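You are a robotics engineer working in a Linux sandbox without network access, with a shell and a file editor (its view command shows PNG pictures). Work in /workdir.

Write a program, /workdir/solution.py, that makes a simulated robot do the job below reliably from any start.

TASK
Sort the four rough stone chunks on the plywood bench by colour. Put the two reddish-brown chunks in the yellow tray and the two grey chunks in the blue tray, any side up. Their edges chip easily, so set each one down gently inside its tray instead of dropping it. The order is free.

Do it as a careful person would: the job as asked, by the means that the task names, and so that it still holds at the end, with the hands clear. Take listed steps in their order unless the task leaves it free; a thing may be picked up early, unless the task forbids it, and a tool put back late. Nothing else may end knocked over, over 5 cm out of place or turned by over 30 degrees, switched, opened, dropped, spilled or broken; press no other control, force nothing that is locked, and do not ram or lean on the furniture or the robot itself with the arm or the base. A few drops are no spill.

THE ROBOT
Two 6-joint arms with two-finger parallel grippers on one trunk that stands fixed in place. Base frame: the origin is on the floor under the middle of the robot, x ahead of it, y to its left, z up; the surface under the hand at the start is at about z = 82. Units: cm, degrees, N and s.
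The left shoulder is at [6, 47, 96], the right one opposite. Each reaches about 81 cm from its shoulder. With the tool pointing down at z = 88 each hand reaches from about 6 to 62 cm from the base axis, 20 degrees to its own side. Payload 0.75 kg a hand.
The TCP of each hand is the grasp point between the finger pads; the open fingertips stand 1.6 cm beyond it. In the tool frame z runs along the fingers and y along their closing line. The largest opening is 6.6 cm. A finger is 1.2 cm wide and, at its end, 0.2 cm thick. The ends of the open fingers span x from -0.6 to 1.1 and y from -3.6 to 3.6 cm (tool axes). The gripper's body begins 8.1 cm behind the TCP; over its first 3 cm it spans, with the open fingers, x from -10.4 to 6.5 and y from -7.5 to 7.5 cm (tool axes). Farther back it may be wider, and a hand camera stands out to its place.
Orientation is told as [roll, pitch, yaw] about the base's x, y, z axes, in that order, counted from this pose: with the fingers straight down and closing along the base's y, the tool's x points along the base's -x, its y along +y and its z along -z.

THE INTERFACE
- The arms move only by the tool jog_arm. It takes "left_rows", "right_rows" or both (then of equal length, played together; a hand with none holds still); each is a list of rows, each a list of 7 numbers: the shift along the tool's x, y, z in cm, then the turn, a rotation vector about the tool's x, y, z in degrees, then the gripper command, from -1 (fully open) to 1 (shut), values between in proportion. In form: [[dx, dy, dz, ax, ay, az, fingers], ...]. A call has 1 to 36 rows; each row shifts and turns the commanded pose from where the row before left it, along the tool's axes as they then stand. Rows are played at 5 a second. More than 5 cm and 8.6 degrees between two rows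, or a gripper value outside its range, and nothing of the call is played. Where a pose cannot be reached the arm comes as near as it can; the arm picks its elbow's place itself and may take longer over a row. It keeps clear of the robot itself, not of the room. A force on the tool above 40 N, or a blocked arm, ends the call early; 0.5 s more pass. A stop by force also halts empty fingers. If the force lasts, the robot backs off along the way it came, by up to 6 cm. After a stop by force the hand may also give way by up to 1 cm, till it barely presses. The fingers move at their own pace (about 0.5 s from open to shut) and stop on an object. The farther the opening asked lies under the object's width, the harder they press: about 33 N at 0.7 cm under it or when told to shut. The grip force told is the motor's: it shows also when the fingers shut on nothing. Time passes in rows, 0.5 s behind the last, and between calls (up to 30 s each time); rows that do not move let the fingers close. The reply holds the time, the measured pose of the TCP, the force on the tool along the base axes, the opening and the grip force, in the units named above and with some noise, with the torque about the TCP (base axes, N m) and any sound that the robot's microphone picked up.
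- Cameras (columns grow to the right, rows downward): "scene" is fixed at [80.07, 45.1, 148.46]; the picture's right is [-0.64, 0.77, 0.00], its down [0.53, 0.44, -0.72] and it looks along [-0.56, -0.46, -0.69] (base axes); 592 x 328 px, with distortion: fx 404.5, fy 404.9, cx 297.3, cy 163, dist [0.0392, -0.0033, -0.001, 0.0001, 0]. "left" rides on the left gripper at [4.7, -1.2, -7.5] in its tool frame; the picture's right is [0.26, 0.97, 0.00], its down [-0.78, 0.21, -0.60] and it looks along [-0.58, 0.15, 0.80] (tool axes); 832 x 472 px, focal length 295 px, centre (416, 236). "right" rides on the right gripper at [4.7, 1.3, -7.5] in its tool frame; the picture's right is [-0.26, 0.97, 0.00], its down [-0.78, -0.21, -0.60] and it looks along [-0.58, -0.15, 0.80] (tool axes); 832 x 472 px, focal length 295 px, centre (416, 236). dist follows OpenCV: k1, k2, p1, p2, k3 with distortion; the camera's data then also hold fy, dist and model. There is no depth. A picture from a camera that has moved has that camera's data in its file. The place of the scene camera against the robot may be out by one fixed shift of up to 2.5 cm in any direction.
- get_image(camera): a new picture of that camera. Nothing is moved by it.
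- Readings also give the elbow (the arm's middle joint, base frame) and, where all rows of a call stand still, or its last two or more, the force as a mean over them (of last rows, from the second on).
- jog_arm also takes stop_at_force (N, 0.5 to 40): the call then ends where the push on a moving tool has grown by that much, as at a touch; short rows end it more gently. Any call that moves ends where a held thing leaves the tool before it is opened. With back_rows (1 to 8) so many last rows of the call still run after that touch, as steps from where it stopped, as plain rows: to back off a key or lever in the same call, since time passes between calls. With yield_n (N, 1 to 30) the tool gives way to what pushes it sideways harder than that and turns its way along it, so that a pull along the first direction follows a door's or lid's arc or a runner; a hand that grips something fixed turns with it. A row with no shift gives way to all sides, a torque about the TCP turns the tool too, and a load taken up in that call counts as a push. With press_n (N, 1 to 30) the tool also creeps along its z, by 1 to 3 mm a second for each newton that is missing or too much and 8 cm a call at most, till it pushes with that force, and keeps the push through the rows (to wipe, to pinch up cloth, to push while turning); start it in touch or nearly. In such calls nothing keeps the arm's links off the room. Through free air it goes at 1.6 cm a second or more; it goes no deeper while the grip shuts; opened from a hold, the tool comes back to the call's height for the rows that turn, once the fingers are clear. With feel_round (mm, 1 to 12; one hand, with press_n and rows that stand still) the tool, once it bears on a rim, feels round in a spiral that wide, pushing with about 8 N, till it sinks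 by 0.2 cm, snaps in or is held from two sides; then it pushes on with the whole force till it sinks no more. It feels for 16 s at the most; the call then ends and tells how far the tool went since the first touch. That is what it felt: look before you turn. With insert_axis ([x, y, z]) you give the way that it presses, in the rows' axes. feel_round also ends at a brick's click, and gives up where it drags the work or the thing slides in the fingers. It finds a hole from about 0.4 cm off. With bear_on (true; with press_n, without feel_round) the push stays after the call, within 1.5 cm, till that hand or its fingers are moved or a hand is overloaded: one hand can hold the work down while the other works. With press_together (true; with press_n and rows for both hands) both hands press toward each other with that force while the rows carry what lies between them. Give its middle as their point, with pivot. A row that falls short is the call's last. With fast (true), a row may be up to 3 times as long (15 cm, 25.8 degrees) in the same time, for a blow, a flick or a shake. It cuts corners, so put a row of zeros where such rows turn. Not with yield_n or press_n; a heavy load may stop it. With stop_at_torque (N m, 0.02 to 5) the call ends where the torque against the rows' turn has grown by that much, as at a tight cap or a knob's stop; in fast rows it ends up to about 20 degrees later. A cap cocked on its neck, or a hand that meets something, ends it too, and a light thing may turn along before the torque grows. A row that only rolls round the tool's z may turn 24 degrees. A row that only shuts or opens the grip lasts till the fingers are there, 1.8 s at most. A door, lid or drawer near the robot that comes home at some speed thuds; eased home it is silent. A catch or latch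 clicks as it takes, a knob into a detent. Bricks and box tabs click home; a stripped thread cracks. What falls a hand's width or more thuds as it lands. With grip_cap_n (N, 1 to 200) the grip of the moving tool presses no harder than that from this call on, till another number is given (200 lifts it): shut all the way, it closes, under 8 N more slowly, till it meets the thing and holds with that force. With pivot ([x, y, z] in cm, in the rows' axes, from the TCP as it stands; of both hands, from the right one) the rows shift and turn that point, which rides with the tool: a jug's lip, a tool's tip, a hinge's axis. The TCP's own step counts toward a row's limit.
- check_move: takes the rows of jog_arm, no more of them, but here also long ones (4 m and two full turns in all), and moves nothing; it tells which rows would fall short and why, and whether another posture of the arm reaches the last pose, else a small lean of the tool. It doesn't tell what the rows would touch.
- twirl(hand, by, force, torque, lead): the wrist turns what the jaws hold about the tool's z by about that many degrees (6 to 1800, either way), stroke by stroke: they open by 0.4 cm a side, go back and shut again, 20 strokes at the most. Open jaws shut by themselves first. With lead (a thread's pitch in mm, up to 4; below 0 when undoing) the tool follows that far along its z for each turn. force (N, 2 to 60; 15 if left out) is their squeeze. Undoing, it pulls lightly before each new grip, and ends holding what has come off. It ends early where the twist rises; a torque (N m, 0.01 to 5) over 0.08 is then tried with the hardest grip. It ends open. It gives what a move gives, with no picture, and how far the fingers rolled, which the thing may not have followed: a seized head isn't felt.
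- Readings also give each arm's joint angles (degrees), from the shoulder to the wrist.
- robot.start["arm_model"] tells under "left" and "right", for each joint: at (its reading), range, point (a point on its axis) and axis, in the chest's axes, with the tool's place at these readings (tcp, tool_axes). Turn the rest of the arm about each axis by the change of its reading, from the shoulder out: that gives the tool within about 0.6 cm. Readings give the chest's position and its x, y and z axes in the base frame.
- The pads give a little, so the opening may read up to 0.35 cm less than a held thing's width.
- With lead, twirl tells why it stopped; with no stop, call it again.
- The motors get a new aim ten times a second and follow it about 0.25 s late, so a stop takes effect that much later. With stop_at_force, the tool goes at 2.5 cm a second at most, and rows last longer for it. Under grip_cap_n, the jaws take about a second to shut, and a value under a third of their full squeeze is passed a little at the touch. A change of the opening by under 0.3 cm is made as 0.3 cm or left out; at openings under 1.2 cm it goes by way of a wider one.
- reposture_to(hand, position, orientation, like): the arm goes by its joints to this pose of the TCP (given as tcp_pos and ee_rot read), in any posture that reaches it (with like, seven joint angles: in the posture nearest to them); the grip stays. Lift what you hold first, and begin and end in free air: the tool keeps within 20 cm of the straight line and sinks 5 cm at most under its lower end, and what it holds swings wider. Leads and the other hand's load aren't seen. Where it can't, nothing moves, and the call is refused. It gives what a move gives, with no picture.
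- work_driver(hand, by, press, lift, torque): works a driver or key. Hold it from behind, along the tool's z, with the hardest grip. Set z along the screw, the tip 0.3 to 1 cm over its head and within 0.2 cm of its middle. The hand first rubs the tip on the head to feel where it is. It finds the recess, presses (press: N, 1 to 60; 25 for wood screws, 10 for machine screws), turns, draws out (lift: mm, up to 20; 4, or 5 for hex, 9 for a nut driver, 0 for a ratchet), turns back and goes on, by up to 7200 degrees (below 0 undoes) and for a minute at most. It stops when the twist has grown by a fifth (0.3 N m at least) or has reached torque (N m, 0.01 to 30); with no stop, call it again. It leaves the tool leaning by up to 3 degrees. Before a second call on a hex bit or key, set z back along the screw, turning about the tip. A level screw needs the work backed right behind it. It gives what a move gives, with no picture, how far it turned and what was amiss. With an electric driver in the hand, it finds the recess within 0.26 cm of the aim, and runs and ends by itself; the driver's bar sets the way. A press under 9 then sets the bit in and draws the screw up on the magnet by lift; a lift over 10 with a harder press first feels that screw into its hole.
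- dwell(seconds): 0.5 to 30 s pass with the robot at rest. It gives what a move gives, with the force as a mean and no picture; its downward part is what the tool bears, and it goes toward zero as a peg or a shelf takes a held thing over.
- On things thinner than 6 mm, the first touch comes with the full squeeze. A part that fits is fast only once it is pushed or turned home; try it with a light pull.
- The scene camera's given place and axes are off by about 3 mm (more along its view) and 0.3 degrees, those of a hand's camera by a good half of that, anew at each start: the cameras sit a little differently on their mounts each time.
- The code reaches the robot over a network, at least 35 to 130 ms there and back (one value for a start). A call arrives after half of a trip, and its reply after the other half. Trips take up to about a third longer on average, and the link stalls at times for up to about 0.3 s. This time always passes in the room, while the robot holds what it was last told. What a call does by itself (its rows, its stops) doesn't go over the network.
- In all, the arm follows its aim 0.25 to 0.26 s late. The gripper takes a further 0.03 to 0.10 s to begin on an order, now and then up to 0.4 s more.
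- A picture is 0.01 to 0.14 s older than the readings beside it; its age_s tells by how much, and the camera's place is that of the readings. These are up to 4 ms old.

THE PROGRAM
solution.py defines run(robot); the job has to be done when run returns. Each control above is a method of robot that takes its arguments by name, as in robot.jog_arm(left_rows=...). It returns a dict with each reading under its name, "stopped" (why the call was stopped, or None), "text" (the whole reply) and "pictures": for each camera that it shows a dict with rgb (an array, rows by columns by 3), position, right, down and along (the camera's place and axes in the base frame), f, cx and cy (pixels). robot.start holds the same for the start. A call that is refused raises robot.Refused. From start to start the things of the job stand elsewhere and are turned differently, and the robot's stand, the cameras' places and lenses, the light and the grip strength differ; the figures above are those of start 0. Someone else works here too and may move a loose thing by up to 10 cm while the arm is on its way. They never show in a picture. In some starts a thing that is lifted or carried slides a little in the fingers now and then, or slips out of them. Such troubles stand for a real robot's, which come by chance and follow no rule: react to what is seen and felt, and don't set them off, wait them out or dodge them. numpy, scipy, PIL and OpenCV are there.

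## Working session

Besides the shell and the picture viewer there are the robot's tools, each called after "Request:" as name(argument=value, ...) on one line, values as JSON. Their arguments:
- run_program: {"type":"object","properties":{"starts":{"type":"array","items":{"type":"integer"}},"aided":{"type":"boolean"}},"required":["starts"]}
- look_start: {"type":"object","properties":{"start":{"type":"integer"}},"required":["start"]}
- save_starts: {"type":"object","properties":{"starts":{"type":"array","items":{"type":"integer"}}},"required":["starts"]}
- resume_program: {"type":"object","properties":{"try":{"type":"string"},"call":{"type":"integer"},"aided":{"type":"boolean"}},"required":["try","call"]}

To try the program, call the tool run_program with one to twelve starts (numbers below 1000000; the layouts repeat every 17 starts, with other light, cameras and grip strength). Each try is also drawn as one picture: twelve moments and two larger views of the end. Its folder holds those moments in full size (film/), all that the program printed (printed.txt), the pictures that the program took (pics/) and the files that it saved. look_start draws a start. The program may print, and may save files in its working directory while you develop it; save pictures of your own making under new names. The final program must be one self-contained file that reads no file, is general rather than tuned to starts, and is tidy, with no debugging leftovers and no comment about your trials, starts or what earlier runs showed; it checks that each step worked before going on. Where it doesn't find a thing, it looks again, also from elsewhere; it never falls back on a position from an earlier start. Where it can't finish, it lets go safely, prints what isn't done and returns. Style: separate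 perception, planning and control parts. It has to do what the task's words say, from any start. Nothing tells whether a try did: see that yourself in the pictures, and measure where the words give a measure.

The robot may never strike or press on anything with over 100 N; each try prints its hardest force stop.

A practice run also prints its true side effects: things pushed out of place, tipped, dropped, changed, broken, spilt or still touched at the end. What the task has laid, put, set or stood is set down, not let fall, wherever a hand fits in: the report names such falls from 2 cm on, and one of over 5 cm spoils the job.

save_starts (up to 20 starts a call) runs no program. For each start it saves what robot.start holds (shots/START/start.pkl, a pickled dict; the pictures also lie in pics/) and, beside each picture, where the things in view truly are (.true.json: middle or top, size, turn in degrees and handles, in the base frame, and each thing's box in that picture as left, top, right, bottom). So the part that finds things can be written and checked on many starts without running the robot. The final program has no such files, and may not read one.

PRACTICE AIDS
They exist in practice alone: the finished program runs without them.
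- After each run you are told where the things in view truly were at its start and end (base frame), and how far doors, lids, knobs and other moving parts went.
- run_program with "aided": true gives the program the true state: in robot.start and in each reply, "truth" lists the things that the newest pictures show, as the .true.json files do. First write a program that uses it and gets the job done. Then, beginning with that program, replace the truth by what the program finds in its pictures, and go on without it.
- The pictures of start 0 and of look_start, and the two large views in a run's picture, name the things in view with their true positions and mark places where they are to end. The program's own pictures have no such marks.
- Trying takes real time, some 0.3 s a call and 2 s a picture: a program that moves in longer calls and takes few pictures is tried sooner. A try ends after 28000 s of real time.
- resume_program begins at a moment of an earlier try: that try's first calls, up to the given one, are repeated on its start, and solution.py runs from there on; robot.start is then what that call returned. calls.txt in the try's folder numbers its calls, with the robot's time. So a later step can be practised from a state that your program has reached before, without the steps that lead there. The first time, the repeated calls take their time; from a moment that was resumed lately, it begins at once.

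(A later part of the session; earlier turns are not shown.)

Request:
run_program(starts=[20400,20401,20402,20403,20404,20405,20406,20407,20408,20409,20410,20411])

```text
start 20400: the program ran to its end; ended at 258 s after 240 calls; force stops 0; side effects: none; picture: runs/032_start20400/film.png
truly, at the start (base frame, cm): rock sample middle [33.5, 15.9, 83.5], turned 84.0 degrees; parts tray middle [35.7, 28.1, 84.0], turned -89.0 degrees; rock sample middle [35.6, 7.5, 83.5], turned -73.0 degrees; parts tray middle [45.8, -8.1, 84.0], turned -92.0 degrees; rock sample middle [48.8, 28.3, 83.5], turned -149.0 degrees; rock sample middle [47.2, 5.9, 83.5], turned 68.0 degrees; battery cell middle [55.7, -12.0, 85.2], turned -70.0 degrees; circuit board middle [55.9, 0.0, 82.8], turned -89.0 degrees; circuit board middle [55.9, 10.0, 82.8], turned -90.0 degrees; blue servo horn middle [55.4, 36.5, 86.3], turned to -40.0 degrees (shut -80.0, open 80.0); circuit board middle [55.9, 20.0, 82.8], turned -92.0 degrees; servo middle [55.7, 38.0, 83.8], turned -86.0 degrees; red servo horn middle [56.0, 44.6, 86.3], turned to 50.0 degrees (shut -80.0, open 80.0); battery cell middle [55.7, -30.0, 85.2], turned -70.0 degrees; board programmer flash key middle [69.2, -2.5, 86.5], slid to -0.0 (shut 0.0, open 0.3); servo middle [55.7, 46.0, 83.8], turned -96.0 degrees
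truly, at the end (base frame, cm): rock sample middle [35.9, 24.8, 83.9], turned 81.0 degrees; parts tray middle [35.8, 28.0, 84.0], turned -89.0 degrees; rock sample middle [45.1, -4.2, 83.9], turned -54.0 degrees; parts tray middle [45.9, -8.0, 84.0], turned -92.0 degrees; rock sample middle [35.7, 31.2, 83.9], turned 82.0 degrees; rock sample middle [45.7, -10.7, 83.9], turned 76.0 degrees; blue servo horn middle [55.4, 36.5, 86.3], turned to -40.0 degrees (shut -80.0, open 80.0); servo middle [55.7, 46.0, 83.8], turned -96.0 degrees; servo middle [55.7, 38.0, 83.8], turned -86.0 degrees; battery cell middle [55.7, -30.0, 85.2], turned -70.0 degrees; soldering station switch middle [53.8, -59.0, 86.0], turned to -0.0 degrees (shut 0.0, open 24.0); iron lead middle [39.7, -67.1, 82.7]; circuit board middle [55.9, 20.0, 82.8], turned -92.0 degrees; soldering station middle [62.0, -64.0, 87.5], turned -90.0 degrees; encoder test rig zero key middle [73.3, -46.0, 99.5], slid to -0.0 (shut 0.0, open 0.3); battery cell middle [55.7, -12.0, 85.2], turned -70.0 degrees
truly, parts that move: blue servo horn turns from -80 (shut) to 80 (open) degrees: -40 at the start, -40 to -40 on the way, -40 at the end; red servo horn turns from -80 (shut) to 80 (open) degrees: 50 at the start, 50 to 50 on the way, 50 at the end; board programmer flash key slides from 0 (shut) to 3 (open) mm: -0 at the start, -0 to -0 on the way, -0 at the end; soldering station switch turns from 0 (shut) to 24 (open) degrees: -0 at the start, -0 to -0 on the way, -0 at the end; cell tester contact arm turns from 0 (shut) to 110 (open) degrees: 110 at the start, 110 to 110 on the way, 110 at the end; cell tester test key slides from 0 (shut) to 3 (open) mm: -0 at the start, -0 to -0 on the way, -0 at the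 end; servo tester dial turns from 0 (shut) to 120 (open) degrees: 0 at the start, 0 to 0 on the way, 0 at the end; board programmer safety lid turns from 0 (shut) to 100 (open) degrees: -0 at the start, -0 to -0 on the way, -0 at the end
the chunk is no longer where it was
Done: 2 of 2 red chunks are known to lie in the yellow tray.
Done: 2 of 2 grey chunks are known to lie in the blue tray.

start 20401: the program ran to its end; ended at 196 s after 195 calls; force stops 0; side effects: none; picture: runs/032_start20401/film.png
truly, at the start (base frame, cm): rock sample middle [33.1, 11.3, 83.5], turned -109.0 degrees; parts tray middle [40.5, 25.3, 84.0], turned -64.0 degrees; rock sample middle [37.1, 1.4, 83.5], turned 11.0 degrees; parts tray middle [46.0, -22.4, 84.0], turned 154.0 degrees; rock sample middle [45.9, 11.3, 83.5], turned 159.0 degrees; rock sample middle [46.7, -0.5, 83.5], turned 39.0 degrees; battery cell middle [59.0, -18.1, 85.2], turned -70.0 degrees; circuit board middle [59.2, -6.1, 82.8], turned -89.0 degrees; circuit board middle [59.2, 3.9, 82.8], turned -90.0 degrees; blue servo horn middle [58.7, 30.4, 86.3], turned to -40.0 degrees (shut -80.0, open 80.0); board programmer flash key middle [69.2, -12.5, 86.5], slid to -0.0 (shut 0.0, open 0.3); circuit board middle [59.2, 13.9, 82.8], turned -92.0 degrees; servo middle [59.0, 31.9, 83.8], turned -86.0 degrees; battery cell middle [59.0, -36.1, 85.2], turned -70.0 degrees; board programmer safety lid middle [71.3, -0.2, 87.6], turned to -0.0 degrees (shut 0.0, open 100.0); red servo horn middle [59.3, 38.5, 86.3], turned to 50.0 degrees (shut -80.0, open 80.0)
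truly, at the end (base frame, cm): rock sample middle [42.2, 22.3, 83.9], turned -72.0 degrees; parts tray middle [40.6, 25.3, 84.0], turned -64.0 degrees; rock sample middle [49.4, -23.4, 83.9], turned -71.0 degrees; parts tray middle [46.1, -22.4, 84.0], turned 154.0 degrees; rock sample middle [39.3, 27.7, 83.9], turned 117.0 degrees; rock sample middle [43.5, -21.0, 83.9], turned -21.0 degrees; red servo horn middle [59.3, 38.5, 86.3], turned to 50.0 degrees (shut -80.0, open 80.0); battery cell middle [59.0, -36.1, 85.2], turned -70.0 degrees; servo middle [59.0, 39.9, 83.8], turned -96.0 degrees; blue servo horn middle [58.7, 30.4, 86.3], turned to -40.0 degrees (shut -80.0, open 80.0); servo middle [59.0, 31.9, 83.8], turned -86.0 degrees; iron lead middle [39.7, -77.1, 82.7]; battery cell middle [59.0, -18.1, 85.2], turned -70.0 degrees
truly, parts that move: blue servo horn turns from -80 (shut) to 80 (open) degrees: -40 at the start, -40 to -40 on the way, -40 at the end; board programmer flash key slides from 0 (shut) to 3 (open) mm: -0 at the start, -0 to -0 on the way, -0 at the end; board programmer safety lid turns from 0 (shut) to 100 (open) degrees: -0 at the start, -0 to -0 on the way, -0 at the end; red servo horn turns from -80 (shut) to 80 (open) degrees: 50 at the start, 50 to 50 on the way, 50 at the end; cell tester contact arm turns from 0 (shut) to 110 (open) degrees: 110 at the start, 110 to 110 on the way, 110 at the end; cell tester test key slides from 0 (shut) to 3 (open) mm: -0 at the start, -0 to -0 on the way, -0 at the end; board programmer firmware dial turns from 0 (shut) to 120 (open) degrees: 0 at the start, 0 to 0 on the way, 0 at the end; soldering station switch turns from 0 (shut) to 24 (open) degrees: -0 at the start, -0 to -0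 on the way, -0 at the end
Done: 2 of 2 red chunks are known to lie in the yellow tray.
Done: 2 of 2 grey chunks are known to lie in the blue tray.

start 20402: the program ran to its end; ended at 223 s after 217 calls; force stops 0; side effects: none; picture: runs/032_start20402/film.png
truly, at the start (base frame, cm): rock sample middle [38.9, 11.1, 83.5], turned -128.0 degrees; parts tray middle [43.6, 32.3, 84.0], turned -58.0 degrees; rock sample middle [34.5, -3.0, 83.5], turned 153.0 degrees; parts tray middle [41.6, -23.9, 84.0], turned -19.0 degrees; rock sample middle [48.4, 12.3, 83.5], turned 96.0 degrees; rock sample middle [43.7, 3.7, 83.5], turned 170.0 degrees; battery cell middle [55.0, -17.0, 85.2], turned -70.0 degrees; circuit board middle [55.2, -5.0, 82.8], turned -89.0 degrees; blue servo horn middle [54.7, 31.5, 86.3], turned to -40.0 degrees (shut -80.0, open 80.0); circuit board middle [55.2, 15.0, 82.8], turned -92.0 degrees; circuit board middle [55.2, 5.0, 82.8], turned -90.0 degrees; servo middle [55.0, 33.0, 83.8], turned -86.0 degrees; red servo horn middle [55.3, 39.6, 86.3], turned to 50.0 degrees (shut -80.0, open 80.0); servo middle [55.0, 41.0, 83.8], turned -96.0 degrees; battery cell middle [55.0, -35.0, 85.2], turned -70.0 degrees
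truly, at the end (base frame, cm): rock sample middle [42.1, 34.4, 83.9], turned -94.0 degrees; parts tray middle [43.7, 32.3, 84.0], turned -58.0 degrees; rock sample middle [45.1, -25.0, 83.9], turned 91.0 degrees; parts tray middle [41.7, -23.8, 84.0], turned -19.0 degrees; rock sample middle [45.7, 29.4, 83.9], turned 41.0 degrees; rock sample middle [40.4, -23.6, 83.9], turned 142.0 degrees; red servo horn middle [55.3, 39.6, 86.3], turned to 50.0 degrees (shut -80.0, open 80.0); battery cell middle [55.0, -35.0, 85.2], turned -70.0 degrees; servo middle [55.0, 41.0, 83.8], turned -96.0 degrees; blue servo horn middle [54.7, 31.5, 86.3], turned to -40.0 degrees (shut -80.0, open 80.0); servo middle [55.0, 33.0, 83.8], turned -86.0 degrees; soldering station switch middle [53.8, -64.0, 86.0], turned to -0.0 degrees (shut 0.0, open 24.0); iron lead middle [39.7, -72.1, 82.7]; battery cell middle [55.0, -17.0, 85.2], turned -70.0 degrees; circuit board middle [55.2, 15.0, 82.8], turned -92.0 degrees; encoder test rig zero key middle [73.3, -51.0, 99.5], slid to -0.0 (shut 0.0, open 0.3)
truly, parts that move: blue servo horn turns from -80 (shut) to 80 (open) degrees: -40 at the start, -40 to -40 on the way, -40 at the end; red servo horn turns from -80 (shut) to 80 (open) degrees: 50 at the start, 50 to 50 on the way, 50 at the end; cell tester test key slides from 0 (shut) to 3 (open) mm: -0 at the start, -0 to -0 on the way, -0 at the end; cell tester contact arm turns from 0 (shut) to 110 (open) degrees: 110 at the start, 110 to 110 on the way, 110 at the end; board programmer flash key slides from 0 (shut) to 3 (open) mm: -0 at the start, -0 to -0 on the way, -0 at the end; soldering station heat dial turns from 0 (shut) to 120 (open) degrees: 0 at the start, 0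 to 0 on the way, 0 at the end; servo tester dial turns from 0 (shut) to 120 (open) degrees: 0 at the start, 0 to 0 on the way, 0 at the end; board programmer safety lid turns from 0 (shut) to 100 (open) degrees: -0 at the start, -0 to -0 on the way, -0 at the end
the chunk slipped out of the fingers
no chunk lies where one was expected
the chunk is no longer where it was
Done: 2 of 2 red chunks are known to lie in the yellow tray.
Done: 2 of 2 grey chunks are known to lie in the blue tray.

start 20403: the program ran to its end; ended at 241 s after 215 calls; force stops 0; side effects: none; picture: runs/032_start20403/film.png
truly, at the start (base frame, cm): rock sample middle [33.4, 0.2, 83.5], turned -165.0 degrees; parts tray middle [39.5, 24.2, 84.0], turned -6.0 degrees; rock sample middle [34.2, -6.9, 83.5], turned -177.0 degrees; parts tray middle [38.9, -21.7, 84.0], turned 57.0 degrees; rock sample middle [45.6, 7.6, 83.5], turned 28.0 degrees; rock sample middle [42.0, -3.0, 83.5], turned 101.0 degrees; circuit board middle [55.5, 15.0, 82.8], turned -92.0 degrees; blue servo horn middle [55.0, 31.5, 86.3], turned to -40.0 degrees (shut -80.0, open 80.0); battery cell middle [55.3, -17.0, 85.2], turned -70.0 degrees; circuit board middle [55.5, 5.0, 82.8], turned -90.0 degrees; servo middle [55.3, 33.0, 83.8], turned -86.0 degrees; circuit board middle [55.5, -5.0, 82.8], turned -89.0 degrees; battery cell middle [55.3, -35.0, 85.2], turned -70.0 degrees; servo tester dial middle [70.0, 24.0, 88.2], turned to 0.0 degrees (shut 0.0, open 120.0)
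truly, at the end (base frame, cm): rock sample middle [36.3, 24.0, 83.9], turned -180.0 degrees; parts tray middle [39.5, 24.2, 84.0], turned -6.0 degrees; rock sample middle [40.9, -18.7, 83.9], turned 177.0 degrees; parts tray middle [38.8, -21.5, 84.0], turned 57.0 degrees; rock sample middle [42.5, 23.5, 83.9], turned 11.0 degrees; rock sample middle [37.1, -23.9, 83.9], turned 42.0 degrees; red servo horn middle [55.6, 39.6, 86.3], turned to 50.0 degrees (shut -80.0, open 80.0); battery cell middle [55.3, -35.0, 85.2], turned -70.0 degrees; servo middle [55.3, 41.0, 83.8], turned -96.0 degrees; blue servo horn middle [55.0, 31.5, 86.3], turned to -40.0 degrees (shut -80.0, open 80.0); servo middle [55.3, 33.0, 83.8], turned -86.0 degrees; soldering station switch middle [53.8, -64.0, 86.0], turned to -0.0 degrees (shut 0.0, open 24.0); iron lead middle [39.7, -72.1, 82.7]; battery cell middle [55.3, -17.0, 85.2], turned -70.0 degrees; circuit board middle [55.5, 15.0, 82.8], turned -92.0 degrees; encoder test rig zero key middle [73.3, -51.0, 99.5], slid to -0.0 (shut 0.0, open 0.3)
truly, parts that move: blue servo horn turns from -80 (shut) to 80 (open) degrees: -40 at the start, -40 to -40 on the way, -40 at the end; servo tester dial turns from 0 (shut) to 120 (open) degrees: 0 at the start, 0 to 0 on the way, 0 at the end; encoder test rig zero key slides from 0 (shut) to 3 (open) mm: -0 at the start, -0 to -0 on the way, -0 at the end; cell tester test key slides from 0 (shut) to 3 (open) mm: -0 at the start, -0 to -0 on the way, -0 at the end; cell tester contact arm turns from 0 (shut) to 110 (open) degrees: 110 at the start, 110 to 110 on the way, 110 at the end; board programmer flash key slides from 0 (shut) to 3 (open) mm: -0 at the start, -0 to -0 on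 the way, -0 at the end; encoder test rig handwheel turns from 0 (shut) to 360 (open) degrees: 0 at the start, 0 to 0 on the way, 0 at the end; red servo horn turns from -80 (shut) to 80 (open) degrees: 50 at the start, 50 to 50 on the way, 50 at the end
the chunk slipped out of the fingers
Done: 2 of 2 red chunks are known to lie in the yellow tray.
Done: 2 of 2 grey chunks are known to lie in the blue tray.

start 20404: the program ran to its end; ended at 206 s after 194 calls; force stops 0; side effects: none; picture: runs/032_start20404/film.png
truly, at the start (base frame, cm): rock sample middle [33.3, -1.6, 83.5], turned -101.0 degrees; parts tray middle [46.6, 25.9, 84.0], turned -82.0 degrees; rock sample middle [35.8, -9.4, 83.5], turned 58.0 degrees; parts tray middle [42.8, -24.4, 84.0], turned -121.0 degrees; rock sample middle [40.6, 13.2, 83.5], turned 148.0 degrees; rock sample middle [45.1, -9.8, 83.5], turned -151.0 degrees; battery cell middle [59.0, -23.7, 85.2], turned -70.0 degrees; blue servo horn middle [58.7, 24.8, 86.3], turned to -40.0 degrees (shut -80.0, open 80.0); circuit board middle [59.2, 8.3, 82.8], turned -92.0 degrees; servo middle [59.0, 26.3, 83.8], turned -86.0 degrees; circuit board middle [59.2, -11.7, 82.8], turned -89.0 degrees; circuit board middle [59.2, -1.7, 82.8], turned -90.0 degrees; red servo horn middle [59.3, 32.9, 86.3], turned to 50.0 degrees (shut -80.0, open 80.0); battery cell middle [59.0, -41.7, 85.2], turned -70.0 degrees; servo middle [59.0, 34.3, 83.8], turned -96.0 degrees; cell tester contact arm middle [72.4, -25.0, 93.5], turned to 110.0 degrees (shut 0.0, open 110.0)
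truly, at the end (base frame, cm): rock sample middle [46.2, 29.4, 83.9], turned -100.0 degrees; parts tray middle [46.7, 25.8, 84.0], turned -82.0 degrees; rock sample middle [44.9, -20.9, 83.9], turned -16.0 degrees; parts tray middle [42.9, -24.4, 84.0], turned -121.0 degrees; rock sample middle [47.0, 23.0, 83.9], turned 134.0 degrees; rock sample middle [41.8, -26.2, 83.9], turned -116.0 degrees; battery cell middle [59.0, -41.7, 85.2], turned -70.0 degrees; red servo horn middle [59.3, 32.9, 86.3], turned to 50.0 degrees (shut -80.0, open 80.0); servo middle [59.0, 34.3, 83.8], turned -96.0 degrees; servo middle [59.0, 26.3, 83.8], turned -86.0 degrees; battery cell middle [59.0, -23.7, 85.2], turned -70.0 degrees; soldering station switch middle [53.8, -69.0, 86.0], turned to -0.0 degrees (shut 0.0, open 24.0); iron lead middle [39.7, -77.1, 82.7]
truly, parts that move: blue servo horn turns from -80 (shut) to 80 (open) degrees: -40 at the start, -40 to -40 on the way, -40 at the end; red servo horn turns from -80 (shut) to 80 (open) degrees: 50 at the start, 50 to 50 on the way, 50 at the end; cell tester contact arm turns from 0 (shut) to 110 (open) degrees: 110 at the start, 110 to 110 on the way, 110 at the end; board programmer flash key slides from 0 (shut) to 3 (open) mm: -0 at the start, -0 to -0 on the way, -0 at the end; soldering station switch turns from 0 (shut) to 24 (open) degrees: -0 at the start, -0 to -0 on the way, -0 at the end; cell tester test key slides from 0 (shut) to 3 (open) mm: -0 at the start, -0 to -0 on the way, -0 at the end; servo tester dial turns from 0 (shut) to 120 (open) degrees: 0 at the start, 0 to 0 on the way, 0 at the end; board programmer safety lid turns from 0 (shut) to 100 (open) degrees: -0 at the start, -0 to -0 on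 the way, -0 at the end
Done: 2 of 2 red chunks are known to lie in the yellow tray.
Done: 2 of 2 grey chunks are known to lie in the blue tray.

start 20405: the program ran to its end; ended at 348 s after 313 calls; force stops 0; side effects: none; picture: runs/032_start20405/film.png
truly, at the start (base frame, cm): rock sample middle [43.6, -6.2, 83.5], turned -114.0 degrees; parts tray middle [39.8, 17.1, 84.0], turned 153.0 degrees; rock sample middle [39.8, -16.8, 83.5], turned -168.0 degrees; parts tray middle [43.4, -39.2, 84.0], turned -171.0 degrees; rock sample middle [52.3, -6.5, 83.5], turned 12.0 degrees; rock sample middle [48.1, -18.0, 83.5], turned 92.0 degrees; circuit board middle [59.2, 0.4, 82.8], turned -92.0 degrees; blue servo horn middle [58.7, 16.9, 86.3], turned to -40.0 degrees (shut -80.0, open 80.0); servo middle [59.0, 18.4, 83.8], turned -86.0 degrees; circuit board middle [59.2, -9.6, 82.8], turned -90.0 degrees; red servo horn middle [59.3, 25.0, 86.3], turned to 50.0 degrees (shut -80.0, open 80.0); battery cell middle [59.0, -31.6, 85.2], turned -70.0 degrees; servo middle [59.0, 26.4, 83.8], turned -96.0 degrees; board programmer flash key middle [69.2, -2.5, 86.5], slid to -0.0 (shut 0.0, open 0.3); circuit board middle [59.2, -19.6, 82.8], turned -89.0 degrees; board programmer safety lid middle [71.3, 9.8, 87.6], turned to -0.0 degrees (shut 0.0, open 100.0)
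truly, at the end (base frame, cm): rock sample middle [43.6, 15.6, 83.9], turned -55.0 degrees; parts tray middle [39.7, 17.2, 84.0], turned 153.0 degrees; rock sample middle [41.6, -39.7, 83.9], turned 171.0 degrees; parts tray middle [43.5, -39.2, 84.0], turned -171.0 degrees; rock sample middle [38.9, 18.5, 83.9], turned 38.0 degrees; rock sample middle [47.1, -38.6, 83.9], turned 109.0 degrees; soldering station switch middle [53.8, -59.0, 86.0], turned to -0.0 degrees (shut 0.0, open 24.0); iron lead middle [39.7, -67.1, 82.7]; battery cell middle [59.0, -49.6, 85.2], turned -70.0 degrees; battery cell middle [59.0, -31.6, 85.2], turned -70.0 degrees; red servo horn middle [59.3, 25.0, 86.3], turned to 50.0 degrees (shut -80.0, open 80.0); servo middle [59.0, 26.4, 83.8], turned -96.0 degrees; blue servo horn middle [58.7, 16.9, 86.3], turned to -40.0 degrees (shut -80.0, open 80.0); soldering station middle [62.0, -64.0, 87.5], turned -90.0 degrees; servo middle [59.0, 18.4, 83.8], turned -86.0 degrees; circuit board middle [59.2, -19.6, 82.8], turned -89.0 degrees
truly, parts that move: blue servo horn turns from -80 (shut) to 80 (open) degrees: -40 at the start, -40 to -40 on the way, -40 at the end; red servo horn turns from -80 (shut) to 80 (open) degrees: 50 at the start, 50 to 50 on the way, 50 at the end; board programmer flash key slides from 0 (shut) to 3 (open) mm: -0 at the start, -0 to -0 on the way, -0 at the end; board programmer safety lid turns from 0 (shut) to 100 (open) degrees: -0 at the start, -0 to -0 on the way, -0 at the end; cell tester contact arm turns from 0 (shut) to 110 (open) degrees: 110 at the start, 110 to 110 on the way, 110 at the end; cell tester test key slides from 0 (shut) to 3 (open) mm: -0 at the start, -0 to -0 on the way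, -0 at the end; encoder test rig zero key slides from 0 (shut) to 3 (open) mm: -0 at the start, -0 to -0 on the way, -0 at the end; encoder test rig handwheel turns from 0 (shut) to 360 (open) degrees: 0 at the start, 0 to 0 on the way, 0 at the end
the chunk slipped out of the fingers
the chunk slipped out of the fingers
Done: 2 of 2 red chunks are known to lie in the yellow tray.
Done: 2 of 2 grey chunks are known to lie in the blue tray.

start 20406: the program ran to its end; ended at 276 s after 240 calls; force stops 0; side effects: none; picture: runs/032_start20406/film.png
truly, at the start (base frame, cm): rock sample middle [42.8, 12.2, 83.5], turned -97.0 degrees; parts tray middle [45.2, 30.1, 84.0], turned 67.0 degrees; rock sample middle [41.2, 2.1, 83.5], turned -97.0 degrees; parts tray middle [43.9, -14.3, 84.0], turned 33.0 degrees; rock sample middle [50.2, 13.1, 83.5], turned -166.0 degrees; rock sample middle [55.6, 6.2, 83.5], turned 160.0 degrees; blue servo horn middle [63.7, 35.6, 86.3], turned to -40.0 degrees (shut -80.0, open 80.0); servo middle [64.0, 37.1, 83.8], turned -86.0 degrees; circuit board middle [64.2, 19.1, 82.8], turned -92.0 degrees; red servo horn middle [64.3, 43.7, 86.3], turned to 50.0 degrees (shut -80.0, open 80.0); servo middle [64.0, 45.1, 83.8], turned -96.0 degrees; circuit board middle [64.2, 9.1, 82.8], turned -90.0 degrees; servo tester dial middle [75.0, 24.0, 88.2], turned to 0.0 degrees (shut 0.0, open 120.0); battery cell middle [64.0, -12.9, 85.2], turned -70.0 degrees; circuit board middle [64.2, -0.9, 82.8], turned -89.0 degrees
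truly, at the end (base frame, cm): rock sample middle [46.9, 33.1, 83.9], turned -137.0 degrees; parts tray middle [45.2, 30.1, 84.0], turned 67.0 degrees; rock sample middle [46.2, -13.0, 83.9], turned -145.0 degrees; parts tray middle [43.7, -14.8, 84.0], turned 31.0 degrees; rock sample middle [44.3, 26.9, 83.9], turned 105.0 degrees; rock sample middle [41.2, -16.0, 83.9], turned 82.0 degrees; iron lead middle [44.7, -72.1, 82.7]; servo middle [64.0, 45.1, 83.8], turned -96.0 degrees; soldering station switch middle [58.8, -64.0, 86.0], turned to -0.0 degrees (shut 0.0, open 24.0); battery cell middle [64.0, -30.9, 85.2], turned -70.0 degrees; soldering station heat dial middle [58.2, -70.8, 85.4], turned to 0.0 degrees (shut 0.0, open 120.0)
truly, parts that move: blue servo horn turns from -80 (shut) to 80 (open) degrees: -40 at the start, -40 to -40 on the way, -40 at the end; red servo horn turns from -80 (shut) to 80 (open) degrees: 50 at the start, 50 to 50 on the way, 50 at the end; servo tester dial turns from 0 (shut) to 120 (open) degrees: 0 at the start, 0 to 0 on the way, 0 at the end; soldering station switch turns from 0 (shut) to 24 (open) degrees: -0 at the start, -0 to -0 on the way, -0 at the end; soldering station heat dial turns from 0 (shut) to 120 (open) degrees: 0 at the start, 0 to 0 on the way, 0 at the end; cell tester contact arm turns from 0 (shut) to 110 (open) degrees: 110 at the start, 110 to 110 on the way, 110 at the end; board programmer flash key slides from 0 (shut) to 3 (open) mm: -0 at the start, -0 to -0 on the way, -0 at the end; cell tester test key slides from 0 (shut) to 3 (open) mm: -0 at the start, -0 to -0 on the way, -0 at the end
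the chunk is no longer where it was
Done: 2 of 2 red chunks are known to lie in the yellow tray.
Done: 2 of 2 grey chunks are known to lie in the blue tray.

start 20407: the program ran to its end; ended at 203 s after 199 calls; force stops 0; side effects: none; picture: runs/032_start20407/film.png
truly, at the start (base frame, cm): rock sample middle [42.5, 15.6, 83.5], turned 33.0 degrees; parts tray middle [39.6, 29.8, 84.0], turned 122.0 degrees; rock sample middle [34.8, 3.6, 83.5], turned -140.0 degrees; parts tray middle [39.2, -24.6, 84.0], turned 5.0 degrees; rock sample middle [34.0, 11.9, 83.5], turned -132.0 degrees; rock sample middle [47.0, -6.6, 83.5], turned -136.0 degrees; circuit board middle [55.4, -10.0, 82.8], turned -89.0 degrees; circuit board middle [55.4, 0.0, 82.8], turned -90.0 degrees; battery cell middle [55.2, -22.0, 85.2], turned -70.0 degrees; circuit board middle [55.4, 10.0, 82.8], turned -92.0 degrees; board programmer flash key middle [69.2, -12.5, 86.5], slid to -0.0 (shut 0.0, open 0.3); blue servo horn middle [54.9, 26.5, 86.3], turned to -40.0 degrees (shut -80.0, open 80.0); board programmer safety lid middle [71.3, -0.2, 87.6], turned to -0.0 degrees (shut 0.0, open 100.0); servo middle [55.2, 28.0, 83.8], turned -86.0 degrees; battery cell middle [55.2, -40.0, 85.2], turned -70.0 degrees; cell tester contact arm middle [72.4, -25.0, 93.5], turned to 110.0 degrees (shut 0.0, open 110.0)
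truly, at the end (base frame, cm): rock sample middle [40.8, 27.2, 83.9], turned -4.0 degrees; parts tray middle [39.2, 30.1, 84.0], turned 123.0 degrees; rock sample middle [36.7, -25.0, 83.9], turned 88.0 degrees; parts tray middle [39.1, -24.8, 84.0], turned 6.0 degrees; rock sample middle [38.2, 32.1, 83.9], turned -158.0 degrees; rock sample middle [42.6, -24.1, 83.9], turned -126.0 degrees; battery cell middle [55.2, -40.0, 85.2], turned -70.0 degrees; red servo horn middle [55.5, 34.6, 86.3], turned to 50.0 degrees (shut -80.0, open 80.0); servo middle [55.2, 36.0, 83.8], turned -96.0 degrees; blue servo horn middle [54.9, 26.5, 86.3], turned to -40.0 degrees (shut -80.0, open 80.0); servo middle [55.2, 28.0, 83.8], turned -86.0 degrees; battery cell middle [55.2, -22.0, 85.2], turned -70.0 degrees; iron lead middle [39.7, -77.1, 82.7]
truly, parts that move: board programmer flash key slides from 0 (shut) to 3 (open) mm: -0 at the start, -0 to -0 on the way, -0 at the end; blue servo horn turns from -80 (shut) to 80 (open) degrees: -40 at the start, -40 to -40 on the way, -40 at the end; board programmer safety lid turns from 0 (shut) to 100 (open) degrees: -0 at the start, -0 to -0 on the way, -0 at the end; cell tester contact arm turns from 0 (shut) to 110 (open) degrees: 110 at the start, 110 to 110 on the way, 110 at the end; red servo horn turns from -80 (shut) to 80 (open) degrees: 50 at the start, 50 to 50 on the way, 50 at the end; cell tester test key slides from 0 (shut) to 3 (open) mm: -0 at the start, -0 to -0 on the way, -0 at the end; servo tester dial turns from 0 (shut) to 120 (open) degrees: 0 at the start, 0 to 0 on the way, 0 at the end; board programmer firmware dial turns from 0 (shut) to 120 (open) degrees: 0 at the start, 0 to 0 on the way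, 0 at the end
Done: 2 of 2 red chunks are known to lie in the yellow tray.
Done: 2 of 2 grey chunks are known to lie in the blue tray.

start 20408: the program ran to its end; ended at 207 s after 196 calls; force stops 0; side effects: none; picture: runs/032_start20408/film.png
truly, at the start (base frame, cm): rock sample middle [36.1, 6.1, 83.5], turned 128.0 degrees; parts tray middle [38.3, 22.5, 84.0], turned -42.0 degrees; rock sample middle [35.4, -2.5, 83.5], turned -107.0 degrees; parts tray middle [40.0, -22.5, 84.0], turned 90.0 degrees; rock sample middle [44.4, 3.7, 83.5], turned -172.0 degrees; rock sample middle [46.6, -3.7, 83.5], turned 38.0 degrees; battery cell middle [54.1, -22.0, 85.2], turned -70.0 degrees; circuit board middle [54.3, -10.0, 82.8], turned -89.0 degrees; circuit board middle [54.3, 10.0, 82.8], turned -92.0 degrees; blue servo horn middle [53.8, 26.5, 86.3], turned to -40.0 degrees (shut -80.0, open 80.0); servo middle [54.1, 28.0, 83.8], turned -86.0 degrees; circuit board middle [54.3, 0.0, 82.8], turned -90.0 degrees; red servo horn middle [54.4, 34.6, 86.3], turned to 50.0 degrees (shut -80.0, open 80.0); servo middle [54.1, 36.0, 83.8], turned -96.0 degrees; board programmer flash key middle [69.2, -12.5, 86.5], slid to -0.0 (shut 0.0, open 0.3); servo tester dial middle [70.0, 19.0, 88.2], turned to 0.0 degrees (shut 0.0, open 120.0)
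truly, at the end (base frame, cm): rock sample middle [36.4, 24.5, 83.9], turned 139.0 degrees; parts tray middle [38.4, 22.4, 84.0], turned -42.0 degrees; rock sample middle [40.2, -18.6, 83.9], turned -93.0 degrees; parts tray middle [40.0, -22.5, 84.0], turned 90.0 degrees; rock sample middle [41.0, 20.1, 83.9], turned 175.0 degrees; rock sample middle [40.1, -24.5, 83.9], turned 97.0 degrees; red servo horn middle [54.4, 34.6, 86.3], turned to 50.0 degrees (shut -80.0, open 80.0); battery cell middle [54.1, -40.0, 85.2], turned -70.0 degrees; servo middle [54.1, 36.0, 83.8], turned -96.0 degrees; blue servo horn middle [53.8, 26.5, 86.3], turned to -40.0 degrees (shut -80.0, open 80.0); servo middle [54.1, 28.0, 83.8], turned -86.0 degrees; battery cell middle [54.1, -22.0, 85.2], turned -70.0 degrees; iron lead middle [39.7, -77.1, 82.7]
truly, parts that move: blue servo horn turns from -80 (shut) to 80 (open) degrees: -40 at the start, -40 to -40 on the way, -40 at the end; red servo horn turns from -80 (shut) to 80 (open) degrees: 50 at the start, 50 to 50 on the way, 50 at the end; board programmer flash key slides from 0 (shut) to 3 (open) mm: -0 at the start, -0 to -0 on the way, -0 at the end; servo tester dial turns from 0 (shut) to 120 (open) degrees: 0 at the start, 0 to 0 on the way, 0 at the end; cell tester contact arm turns from 0 (shut) to 110 (open) degrees: 110 at the start, 110 to 110 on the way, 110 at the end; cell tester test key slides from 0 (shut) to 3 (open) mm: -0 at the start, -0 to -0 on the way, -0 at the end; board programmer safety lid turns from 0 (shut) to 100 (open) degrees: -0 at the start, -0 to -0 on the way, -0 at the end; board programmer firmware dial turns from 0 (shut) to 120 (open) degrees: 0 at the start, 0 to 0 on the way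, 0 at the end
no chunk lies where one was expected
Done: 2 of 2 red chunks are known to lie in the yellow tray.
Done: 2 of 2 grey chunks are known to lie in the blue tray.

start 20409: the program ran to its end; ended at 289 s after 262 calls; force stops 0; side effects: none; picture: runs/032_start20409/film.png
truly, at the start (base frame, cm): rock sample middle [35.2, 8.6, 83.5], turned 22.0 degrees; parts tray middle [37.4, 33.4, 84.0], turned 69.0 degrees; rock sample middle [37.0, 0.8, 83.5], turned -56.0 degrees; parts tray middle [44.3, -18.3, 84.0], turned 80.0 degrees; rock sample middle [46.6, 12.4, 83.5], turned 14.0 degrees; rock sample middle [48.1, 2.4, 83.5], turned -85.0 degrees; battery cell middle [55.4, -17.0, 85.2], turned -70.0 degrees; circuit board middle [55.6, -5.0, 82.8], turned -89.0 degrees; circuit board middle [55.6, 5.0, 82.8], turned -90.0 degrees; blue servo horn middle [55.1, 31.5, 86.3], turned to -40.0 degrees (shut -80.0, open 80.0); circuit board middle [55.6, 15.0, 82.8], turned -92.0 degrees; servo middle [55.4, 33.0, 83.8], turned -86.0 degrees; board programmer flash key middle [69.2, -7.5, 86.5], slid to -0.0 (shut 0.0, open 0.3); red servo horn middle [55.7, 39.6, 86.3], turned to 50.0 degrees (shut -80.0, open 80.0); servo middle [55.4, 41.0, 83.8], turned -96.0 degrees; cell tester contact arm middle [72.4, -20.0, 93.5], turned to 110.0 degrees (shut 0.0, open 110.0)
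truly, at the end (base frame, cm): rock sample middle [35.8, 30.7, 83.9], turned -115.0 degrees; parts tray middle [37.1, 33.4, 84.0], turned 69.0 degrees; rock sample middle [44.8, -14.4, 83.9], turned -113.0 degrees; parts tray middle [43.8, -18.4, 84.0], turned 79.0 degrees; rock sample middle [38.5, 36.0, 83.9], turned 57.0 degrees; rock sample middle [43.4, -21.1, 83.9], turned -103.0 degrees; red servo horn middle [55.7, 39.6, 86.3], turned to 50.0 degrees (shut -80.0, open 80.0); servo middle [55.4, 41.0, 83.8], turned -96.0 degrees; battery cell middle [55.4, -35.0, 85.2], turned -70.0 degrees; blue servo horn middle [55.1, 31.5, 86.3], turned to -40.0 degrees (shut -80.0, open 80.0); servo middle [55.4, 33.0, 83.8], turned -86.0 degrees; soldering station switch middle [53.8, -64.0, 86.0], turned to -0.0 degrees (shut 0.0, open 24.0); iron lead middle [39.7, -72.1, 82.7]; battery cell middle [55.4, -17.0, 85.2], turned -70.0 degrees; circuit board middle [55.6, 15.0, 82.8], turned -92.0 degrees; encoder test rig zero key middle [73.3, -51.0, 99.5], slid to -0.0 (shut 0.0, open 0.3)
truly, parts that move: blue servo horn turns from -80 (shut) to 80 (open) degrees: -40 at the start, -40 to -40 on the way, -40 at the end; board programmer flash key slides from 0 (shut) to 3 (open) mm: -0 at the start, -0 to -0 on the way, -0 at the end; red servo horn turns from -80 (shut) to 80 (open) degrees: 50 at the start, 50 to 50 on the way, 50 at the end; cell tester contact arm turns from 0 (shut) to 110 (open) degrees: 110 at the start, 110 to 110 on the way, 110 at the end; cell tester test key slides from 0 (shut) to 3 (open) mm: -0 at the start, -0 to -0 on the way, -0 at the end; servo tester dial turns from 0 (shut) to 120 (open) degrees: 0 at the start, 0 to 0 on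 the way, 0 at the end; board programmer safety lid turns from 0 (shut) to 100 (open) degrees: -0 at the start, -0 to -0 on the way, -0 at the end; board programmer firmware dial turns from 0 (shut) to 120 (open) degrees: 0 at the start, 0 to 0 on the way, 0 at the end
the chunk slipped out of the fingers
Done: 2 of 2 red chunks are known to lie in the yellow tray.
Done: 2 of 2 grey chunks are known to lie in the blue tray.

start 20410: the program ran to its end; ended at 262 s after 241 calls; force stops 0; side effects: none; picture: runs/032_start20410/film.png
truly, at the start (base frame, cm): rock sample middle [44.8, 9.2, 83.5], turned -80.0 degrees; parts tray middle [46.5, 36.5, 84.0], turned -139.0 degrees; rock sample middle [37.8, -4.9, 83.5], turned -93.0 degrees; parts tray middle [50.9, -18.6, 84.0], turned 3.0 degrees; rock sample middle [54.1, 14.1, 83.5], turned 0.0 degrees; rock sample middle [56.4, 8.0, 83.5], turned -2.0 degrees; blue servo horn middle [63.7, 35.3, 86.3], turned to -40.0 degrees (shut -80.0, open 80.0); circuit board middle [64.2, 18.8, 82.8], turned -92.0 degrees; servo middle [64.0, 36.8, 83.8], turned -86.0 degrees; circuit board middle [64.2, 8.8, 82.8], turned -90.0 degrees; red servo horn middle [64.3, 43.4, 86.3], turned to 50.0 degrees (shut -80.0, open 80.0); battery cell middle [64.0, -13.2, 85.2], turned -70.0 degrees; servo middle [64.0, 44.8, 83.8], turned -96.0 degrees; servo tester dial middle [75.0, 24.0, 88.2], turned to 0.0 degrees (shut 0.0, open 120.0); circuit board middle [64.2, -1.2, 82.8], turned -89.0 degrees
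truly, at the end (base frame, cm): rock sample middle [43.5, 33.4, 83.9], turned 20.0 degrees; parts tray middle [46.4, 36.5, 84.0], turned -138.0 degrees; rock sample middle [54.4, -18.0, 83.9], turned -179.0 degrees; parts tray middle [50.9, -18.6, 84.0], turned 3.0 degrees; rock sample middle [48.6, 37.7, 83.9], turned 67.0 degrees; rock sample middle [48.5, -18.5, 83.9], turned 6.0 degrees; red servo horn middle [64.3, 43.4, 86.3], turned to 50.0 degrees (shut -80.0, open 80.0); servo middle [64.0, 44.8, 83.8], turned -96.0 degrees; iron lead middle [44.7, -72.1, 82.7]; servo middle [64.0, 36.8, 83.8], turned -86.0 degrees; soldering station switch middle [58.8, -64.0, 86.0], turned to -0.0 degrees (shut 0.0, open 24.0); battery cell middle [64.0, -31.2, 85.2], turned -70.0 degrees
truly, parts that move: blue servo horn turns from -80 (shut) to 80 (open) degrees: -40 at the start, -40 to -40 on the way, -40 at the end; red servo horn turns from -80 (shut) to 80 (open) degrees: 50 at the start, 50 to 50 on the way, 50 at the end; servo tester dial turns from 0 (shut) to 120 (open) degrees: 0 at the start, 0 to 0 on the way, 0 at the end; soldering station switch turns from 0 (shut) to 24 (open) degrees: -0 at the start, -0 to -0 on the way, -0 at the end; soldering station heat dial turns from 0 (shut) to 120 (open) degrees: 0 at the start, 0 to 0 on the way, 0 at the end; cell tester contact arm turns from 0 (shut) to 110 (open) degrees: 110 at the start, 110 to 110 on the way, 110 at the end; cell tester test key slides from 0 (shut) to 3 (open) mm: -0 at the start, -0 to -0 on the way, -0 at the end; board programmer flash key slides from 0 (shut) to 3 (open) mm: -0 at the start, -0 to -0 on the way, -0 at the end
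the chunk is no longer where it was
Done: 2 of 2 red chunks are known to lie in the yellow tray.
Done: 2 of 2 grey chunks are known to lie in the blue tray.

start 20411: the program ran to its end; ended at 213 s after 191 calls; force stops 0; side effects: none; picture: runs/032_start20411/film.png
truly, at the start (base frame, cm): rock sample middle [33.8, 4.0, 83.5], turned 2.0 degrees; parts tray middle [37.9, 18.3, 84.0], turned 65.0 degrees; rock sample middle [37.8, -2.8, 83.5], turned -159.0 degrees; parts tray middle [44.6, -27.3, 84.0], turned 91.0 degrees; rock sample middle [46.6, 3.8, 83.5], turned -140.0 degrees; rock sample middle [45.6, -6.6, 83.5], turned -76.0 degrees; circuit board middle [55.1, 10.0, 82.8], turned -92.0 degrees; blue servo horn middle [54.6, 26.5, 86.3], turned to -40.0 degrees (shut -80.0, open 80.0); battery cell middle [54.9, -22.0, 85.2], turned -70.0 degrees; servo middle [54.9, 28.0, 83.8], turned -86.0 degrees; circuit board middle [55.1, -10.0, 82.8], turned -89.0 degrees; circuit board middle [55.1, 0.0, 82.8], turned -90.0 degrees; red servo horn middle [55.2, 34.6, 86.3], turned to 50.0 degrees (shut -80.0, open 80.0); servo middle [54.9, 36.0, 83.8], turned -96.0 degrees; battery cell middle [54.9, -40.0, 85.2], turned -70.0 degrees; servo tester dial middle [70.0, 19.0, 88.2], turned to 0.0 degrees (shut 0.0, open 120.0)
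truly, at the end (base frame, cm): rock sample middle [36.7, 14.3, 83.9], turned 41.0 degrees; parts tray middle [38.0, 18.2, 84.0], turned 65.0 degrees; rock sample middle [44.0, -23.1, 83.9], turned -59.0 degrees; parts tray middle [44.6, -27.3, 84.0], turned 91.0 degrees; rock sample middle [39.2, 20.2, 83.9], turned 97.0 degrees; rock sample middle [44.4, -29.3, 83.9], turned 80.0 degrees; battery cell middle [54.9, -40.0, 85.2], turned -70.0 degrees; red servo horn middle [55.2, 34.6, 86.3], turned to 50.0 degrees (shut -80.0, open 80.0); servo middle [54.9, 36.0, 83.8], turned -96.0 degrees; blue servo horn middle [54.6, 26.5, 86.3], turned to -40.0 degrees (shut -80.0, open 80.0); servo middle [54.9, 28.0, 83.8], turned -86.0 degrees; battery cell middle [54.9, -22.0, 85.2], turned -70.0 degrees; soldering station switch middle [53.8, -69.0, 86.0], turned to -0.0 degrees (shut 0.0, open 24.0); iron lead middle [39.7, -77.1, 82.7]
truly, parts that move: blue servo horn turns from -80 (shut) to 80 (open) degrees: -40 at the start, -40 to -40 on the way, -40 at the end; red servo horn turns from -80 (shut) to 80 (open) degrees: 50 at the start, 50 to 50 on the way, 50 at the end; servo tester dial turns from 0 (shut) to 120 (open) degrees: 0 at the start, 0 to 0 on the way, 0 at the end; board programmer flash key slides from 0 (shut) to 3 (open) mm: -0 at the start, -0 to -0 on the way, -0 at the end; cell tester contact arm turns from 0 (shut) to 110 (open) degrees: 110 at the start, 110 to 110 on the way, 110 at the end; cell tester test key slides from 0 (shut) to 3 (open) mm: -0 at the start, -0 to -0 on the way, -0 at the end; soldering station switch turns from 0 (shut) to 24 (open) degrees: -0 at the start, -0 to -0 on the way, -0 at the end; board programmer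 safety lid turns from 0 (shut) to 100 (open) degrees: -0 at the start, -0 to -0 on the way, -0 at the end
Done: 2 of 2 red chunks are known to lie in the yellow tray.
Done: 2 of 2 grey chunks are known to lie in the blue tray.
```

Request:
run_program(starts=[20412,20413,20414,20415,20416,317294,458116,593027,641850,772943,886401,954378])

```text
start 20412: the program ran to its end; ended at 490 s after 373 calls; force stops 0; side effects: rock on the floor; rock on the floor; count tray was pushed out of place; count tray was dropped, not set down; picture: runs/033_start20412/film.png
truly, at the start (base frame, cm): rock sample middle [44.7, 3.2, 83.5], turned 165.0 degrees; parts tray middle [49.1, 16.6, 84.0], turned -11.0 degrees; rock sample middle [38.4, -9.1, 83.5], turned -84.0 degrees; parts tray middle [42.6, -20.4, 84.0], turned -171.0 degrees; rock sample middle [56.6, 6.1, 83.5], turned 1.0 degrees; rock sample middle [56.6, -2.7, 83.5], turned -118.0 degrees; blue servo horn middle [63.7, 24.7, 86.3], turned to -40.0 degrees (shut -80.0, open 80.0); circuit board middle [64.2, 8.2, 82.8], turned -92.0 degrees; servo middle [64.0, 26.2, 83.8], turned -86.0 degrees; circuit board middle [64.2, -1.8, 82.8], turned -90.0 degrees; red servo horn middle [64.3, 32.8, 86.3], turned to 50.0 degrees (shut -80.0, open 80.0); servo middle [64.0, 34.2, 83.8], turned -96.0 degrees; circuit board middle [64.2, -11.8, 82.8], turned -89.0 degrees; servo tester dial middle [75.0, 19.0, 88.2], turned to 0.0 degrees (shut 0.0, open 120.0)
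truly, at the end (base frame, cm): parts tray middle [61.9, -19.8, 2.0], turned 22.0 degrees; rock sample middle [46.0, -19.5, 83.9], turned 179.0 degrees; parts tray middle [42.6, -20.4, 84.0], turned -171.0 degrees; rock sample middle [36.6, -32.9, 1.5], turned -105.0 degrees; rock sample middle [56.5, 6.4, 83.5], turned -141.0 degrees; battery cell middle [64.0, -41.8, 85.2], turned -70.0 degrees; battery cell middle [64.0, -23.8, 85.2], turned -70.0 degrees; soldering station switch middle [58.8, -69.0, 86.0], turned to -0.0 degrees (shut 0.0, open 24.0); iron lead middle [44.7, -77.1, 82.7]
truly, parts that move: blue servo horn turns from -80 (shut) to 80 (open) degrees: -40 at the start, -40 to -40 on the way, -40 at the end; red servo horn turns from -80 (shut) to 80 (open) degrees: 50 at the start, 50 to 50 on the way, 50 at the end; servo tester dial turns from 0 (shut) to 120 (open) degrees: 0 at the start, 0 to 0 on the way, 0 at the end; soldering station switch turns from 0 (shut) to 24 (open) degrees: -0 at the start, -0 to -0 on the way, -0 at the end; board programmer flash key slides from 0 (shut) to 3 (open) mm: -0 at the start, -0 to -0 on the way, -0 at the end; cell tester contact arm turns from 0 (shut) to 110 (open) degrees: 110 at the start, 110 to 110 on the way, 110 at the end; board programmer safety lid turns from 0 (shut) to 100 (open) degrees: -0 at the start, -0 to -0 on the way, -0 at the end; cell tester test key slides from 0 (shut) to 3 (open) mm: -0 at the start, -0 to -0 on the way, -0 at the end
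the chunk slipped out of the fingers
what lies in the tray leaves no room
what lies in the tray leaves no room
the chunk came down on something
the chunk came down on something
the chunk came down on something
the chunk came down on something
the yellow tray is not where it was
the chunk slipped out of the fingers
the chunk is no longer where it was
no chunk lies where one was expected
the chunk is no longer where it was
no chunk lies where one was expected
no chunk lies where one was expected
no chunk lies where one was expected
no chunk lies where one was expected
no chunk lies where one was expected
no chunk lies where one was expected
Not done: 0 of 2 red chunks are known to lie in the yellow tray.
Not done: 1 of 2 grey chunks are known to lie in the blue tray.

start 20413: the program ran to its end; ended at 244 s after 219 calls; force stops 0; side effects: none; picture: runs/033_start20413/film.png
truly, at the start (base frame, cm): rock sample middle [36.4, 12.6, 83.5], turned -6.0 degrees; parts tray middle [38.5, 35.9, 84.0], turned 121.0 degrees; rock sample middle [34.7, 2.1, 83.5], turned -101.0 degrees; parts tray middle [39.3, -20.0, 84.0], turned -169.0 degrees; rock sample middle [45.0, 7.1, 83.5], turned 178.0 degrees; rock sample middle [45.3, -4.4, 83.5], turned 73.0 degrees; blue servo horn middle [51.5, 31.5, 86.3], turned to -40.0 degrees (shut -80.0, open 80.0); servo middle [51.8, 33.0, 83.8], turned -86.0 degrees; red servo horn middle [52.1, 39.6, 86.3], turned to 50.0 degrees (shut -80.0, open 80.0); battery cell middle [51.8, -17.0, 85.2], turned -70.0 degrees; servo middle [51.8, 41.0, 83.8], turned -96.0 degrees; circuit board middle [52.0, 15.0, 82.8], turned -92.0 degrees; circuit board middle [52.0, -5.0, 82.8], turned -89.0 degrees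; servo tester dial middle [65.0, 24.0, 88.2], turned to 0.0 degrees (shut 0.0, open 120.0); circuit board middle [52.0, 5.0, 82.8], turned -90.0 degrees; battery cell middle [51.8, -35.0, 85.2], turned -70.0 degrees
truly, at the end (base frame, cm): rock sample middle [37.2, 38.6, 83.9], turned -31.0 degrees; parts tray middle [38.6, 35.8, 84.0], turned 121.0 degrees; rock sample middle [42.7, -18.4, 83.9], turned -178.0 degrees; parts tray middle [39.1, -19.6, 84.0], turned -171.0 degrees; rock sample middle [40.7, 33.0, 83.9], turned 110.0 degrees; rock sample middle [37.8, -19.5, 83.9], turned 97.0 degrees; servo middle [51.8, 41.0, 83.8], turned -96.0 degrees; blue servo horn middle [51.5, 31.5, 86.3], turned to -40.0 degrees (shut -80.0, open 80.0); battery cell middle [51.8, -35.0, 85.2], turned -70.0 degrees; servo middle [51.8, 33.0, 83.8], turned -86.0 degrees; iron lead middle [34.7, -72.1, 82.7]; soldering station heat dial middle [48.2, -70.8, 85.4], turned to 0.0 degrees (shut 0.0, open 120.0); battery cell middle [51.8, -17.0, 85.2], turned -70.0 degrees; encoder test rig zero key middle [68.3, -51.0, 99.5], slid to -0.0 (shut 0.0, open 0.3); encoder test rig handwheel middle [67.6, -46.0, 90.3], turned to 0.0 degrees (shut 0.0, open 360.0); soldering station middle [57.0, -69.0, 87.5], turned -90.0 degrees
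truly, parts that move: blue servo horn turns from -80 (shut) to 80 (open) degrees: -40 at the start, -40 to -40 on the way, -40 at the end; red servo horn turns from -80 (shut) to 80 (open) degrees: 50 at the start, 50 to 50 on the way, 50 at the end; servo tester dial turns from 0 (shut) to 120 (open) degrees: 0 at the start, 0 to 0 on the way, 0 at the end; board programmer flash key slides from 0 (shut) to 3 (open) mm: -0 at the start, -0 to -0 on the way, -0 at the end; cell tester contact arm turns from 0 (shut) to 110 (open) degrees: 110 at the start, 110 to 110 on the way, 110 at the end; encoder test rig handwheel turns from 0 (shut) to 360 (open) degrees: 0 at the start, 0 to 0 on the way, 0 at the end; cell tester test key slides from 0 (shut) to 3 (open) mm: -0 at the start, -0 to -0 on the way, -0 at the end; soldering station switch turns from 0 (shut) to 24 (open) degrees: -0 at the start, -0 to -0 on the way, -0 at the end
the chunk slipped out of the fingers
the chunk is no longer where it was
Done: 2 of 2 red chunks are known to lie in the yellow tray.
Done: 2 of 2 grey chunks are known to lie in the blue tray.

start 20414: the program ran to its end; ended at 220 s after 192 calls; force stops 0; side effects: none; picture: runs/033_start20414/film.png
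truly, at the start (base frame, cm): rock sample middle [33.7, 8.3, 83.5], turned -2.0 degrees; parts tray middle [46.8, 33.0, 84.0], turned 97.0 degrees; rock sample middle [37.1, -1.9, 83.5], turned 33.0 degrees; parts tray middle [40.1, -16.9, 84.0], turned -41.0 degrees; rock sample middle [43.8, 12.4, 83.5], turned -84.0 degrees; rock sample middle [45.2, -1.7, 83.5], turned -84.0 degrees; battery cell middle [56.0, -17.0, 85.2], turned -70.0 degrees; circuit board middle [56.2, -5.0, 82.8], turned -89.0 degrees; circuit board middle [56.2, 5.0, 82.8], turned -90.0 degrees; circuit board middle [56.2, 15.0, 82.8], turned -92.0 degrees; board programmer flash key middle [69.2, -7.5, 86.5], slid to -0.0 (shut 0.0, open 0.3); blue servo horn middle [55.7, 31.5, 86.3], turned to -40.0 degrees (shut -80.0, open 80.0); battery cell middle [56.0, -35.0, 85.2], turned -70.0 degrees; board programmer safety lid middle [71.3, 4.8, 87.6], turned to -0.0 degrees (shut 0.0, open 100.0); servo middle [56.0, 33.0, 83.8], turned -86.0 degrees; cell tester contact arm middle [72.4, -20.0, 93.5], turned to 110.0 degrees (shut 0.0, open 110.0)
truly, at the end (base frame, cm): rock sample middle [47.1, 29.8, 83.9], turned -91.0 degrees; parts tray middle [46.8, 33.0, 84.0], turned 97.0 degrees; rock sample middle [42.2, -18.6, 83.9], turned -47.0 degrees; parts tray middle [39.9, -17.1, 84.0], turned -40.0 degrees; rock sample middle [46.2, 35.8, 83.9], turned -93.0 degrees; rock sample middle [37.6, -15.1, 83.9], turned -135.0 degrees; red servo horn middle [56.3, 39.6, 86.3], turned to 50.0 degrees (shut -80.0, open 80.0); blue servo horn middle [55.7, 31.5, 86.3], turned to -40.0 degrees (shut -80.0, open 80.0); servo middle [56.0, 41.0, 83.8], turned -96.0 degrees; battery cell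 middle [56.0, -35.0, 85.2], turned -70.0 degrees; servo middle [56.0, 33.0, 83.8], turned -86.0 degrees; soldering station switch middle [53.8, -64.0, 86.0], turned to -0.0 degrees (shut 0.0, open 24.0); iron lead middle [39.7, -72.1, 82.7]; soldering station heat dial middle [53.2, -70.8, 85.4], turned to 0.0 degrees (shut 0.0, open 120.0); battery cell middle [56.0, -17.0, 85.2], turned -70.0 degrees; circuit board middle [56.2, 15.0, 82.8], turned -92.0 degrees
truly, parts that move: board programmer flash key slides from 0 (shut) to 3 (open) mm: -0 at the start, -0 to -0 on the way, -0 at the end; blue servo horn turns from -80 (shut) to 80 (open) degrees: -40 at the start, -40 to -40 on the way, -40 at the end; board programmer safety lid turns from 0 (shut) to 100 (open) degrees: -0 at the start, -0 to -0 on the way, -0 at the end; cell tester contact arm turns from 0 (shut) to 110 (open) degrees: 110 at the start, 110 to 110 on the way, 110 at the end; soldering station switch turns from 0 (shut) to 24 (open) degrees: -0 at the start, -0 to -0 on the way, -0 at the end; soldering station heat dial turns from 0 (shut) to 120 (open) degrees: 0 at the start, 0 to 0 on the way, 0 at the end; encoder test rig zero key slides from 0 (shut) to 3 (open) mm: -0 at the start, -0 to -0 on the way, -0 at the end; cell tester test key slides from 0 (shut) to 3 (open) mm: -0 at the start, -0 to -0 on the way, -0 at the end
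Done: 2 of 2 red chunks are known to lie in the yellow tray.
Done: 2 of 2 grey chunks are known to lie in the blue tray.

start 20415: the program ran to its end; ended at 194 s after 188 calls; force stops 0; side effects: none; picture: runs/033_start20415/film.png
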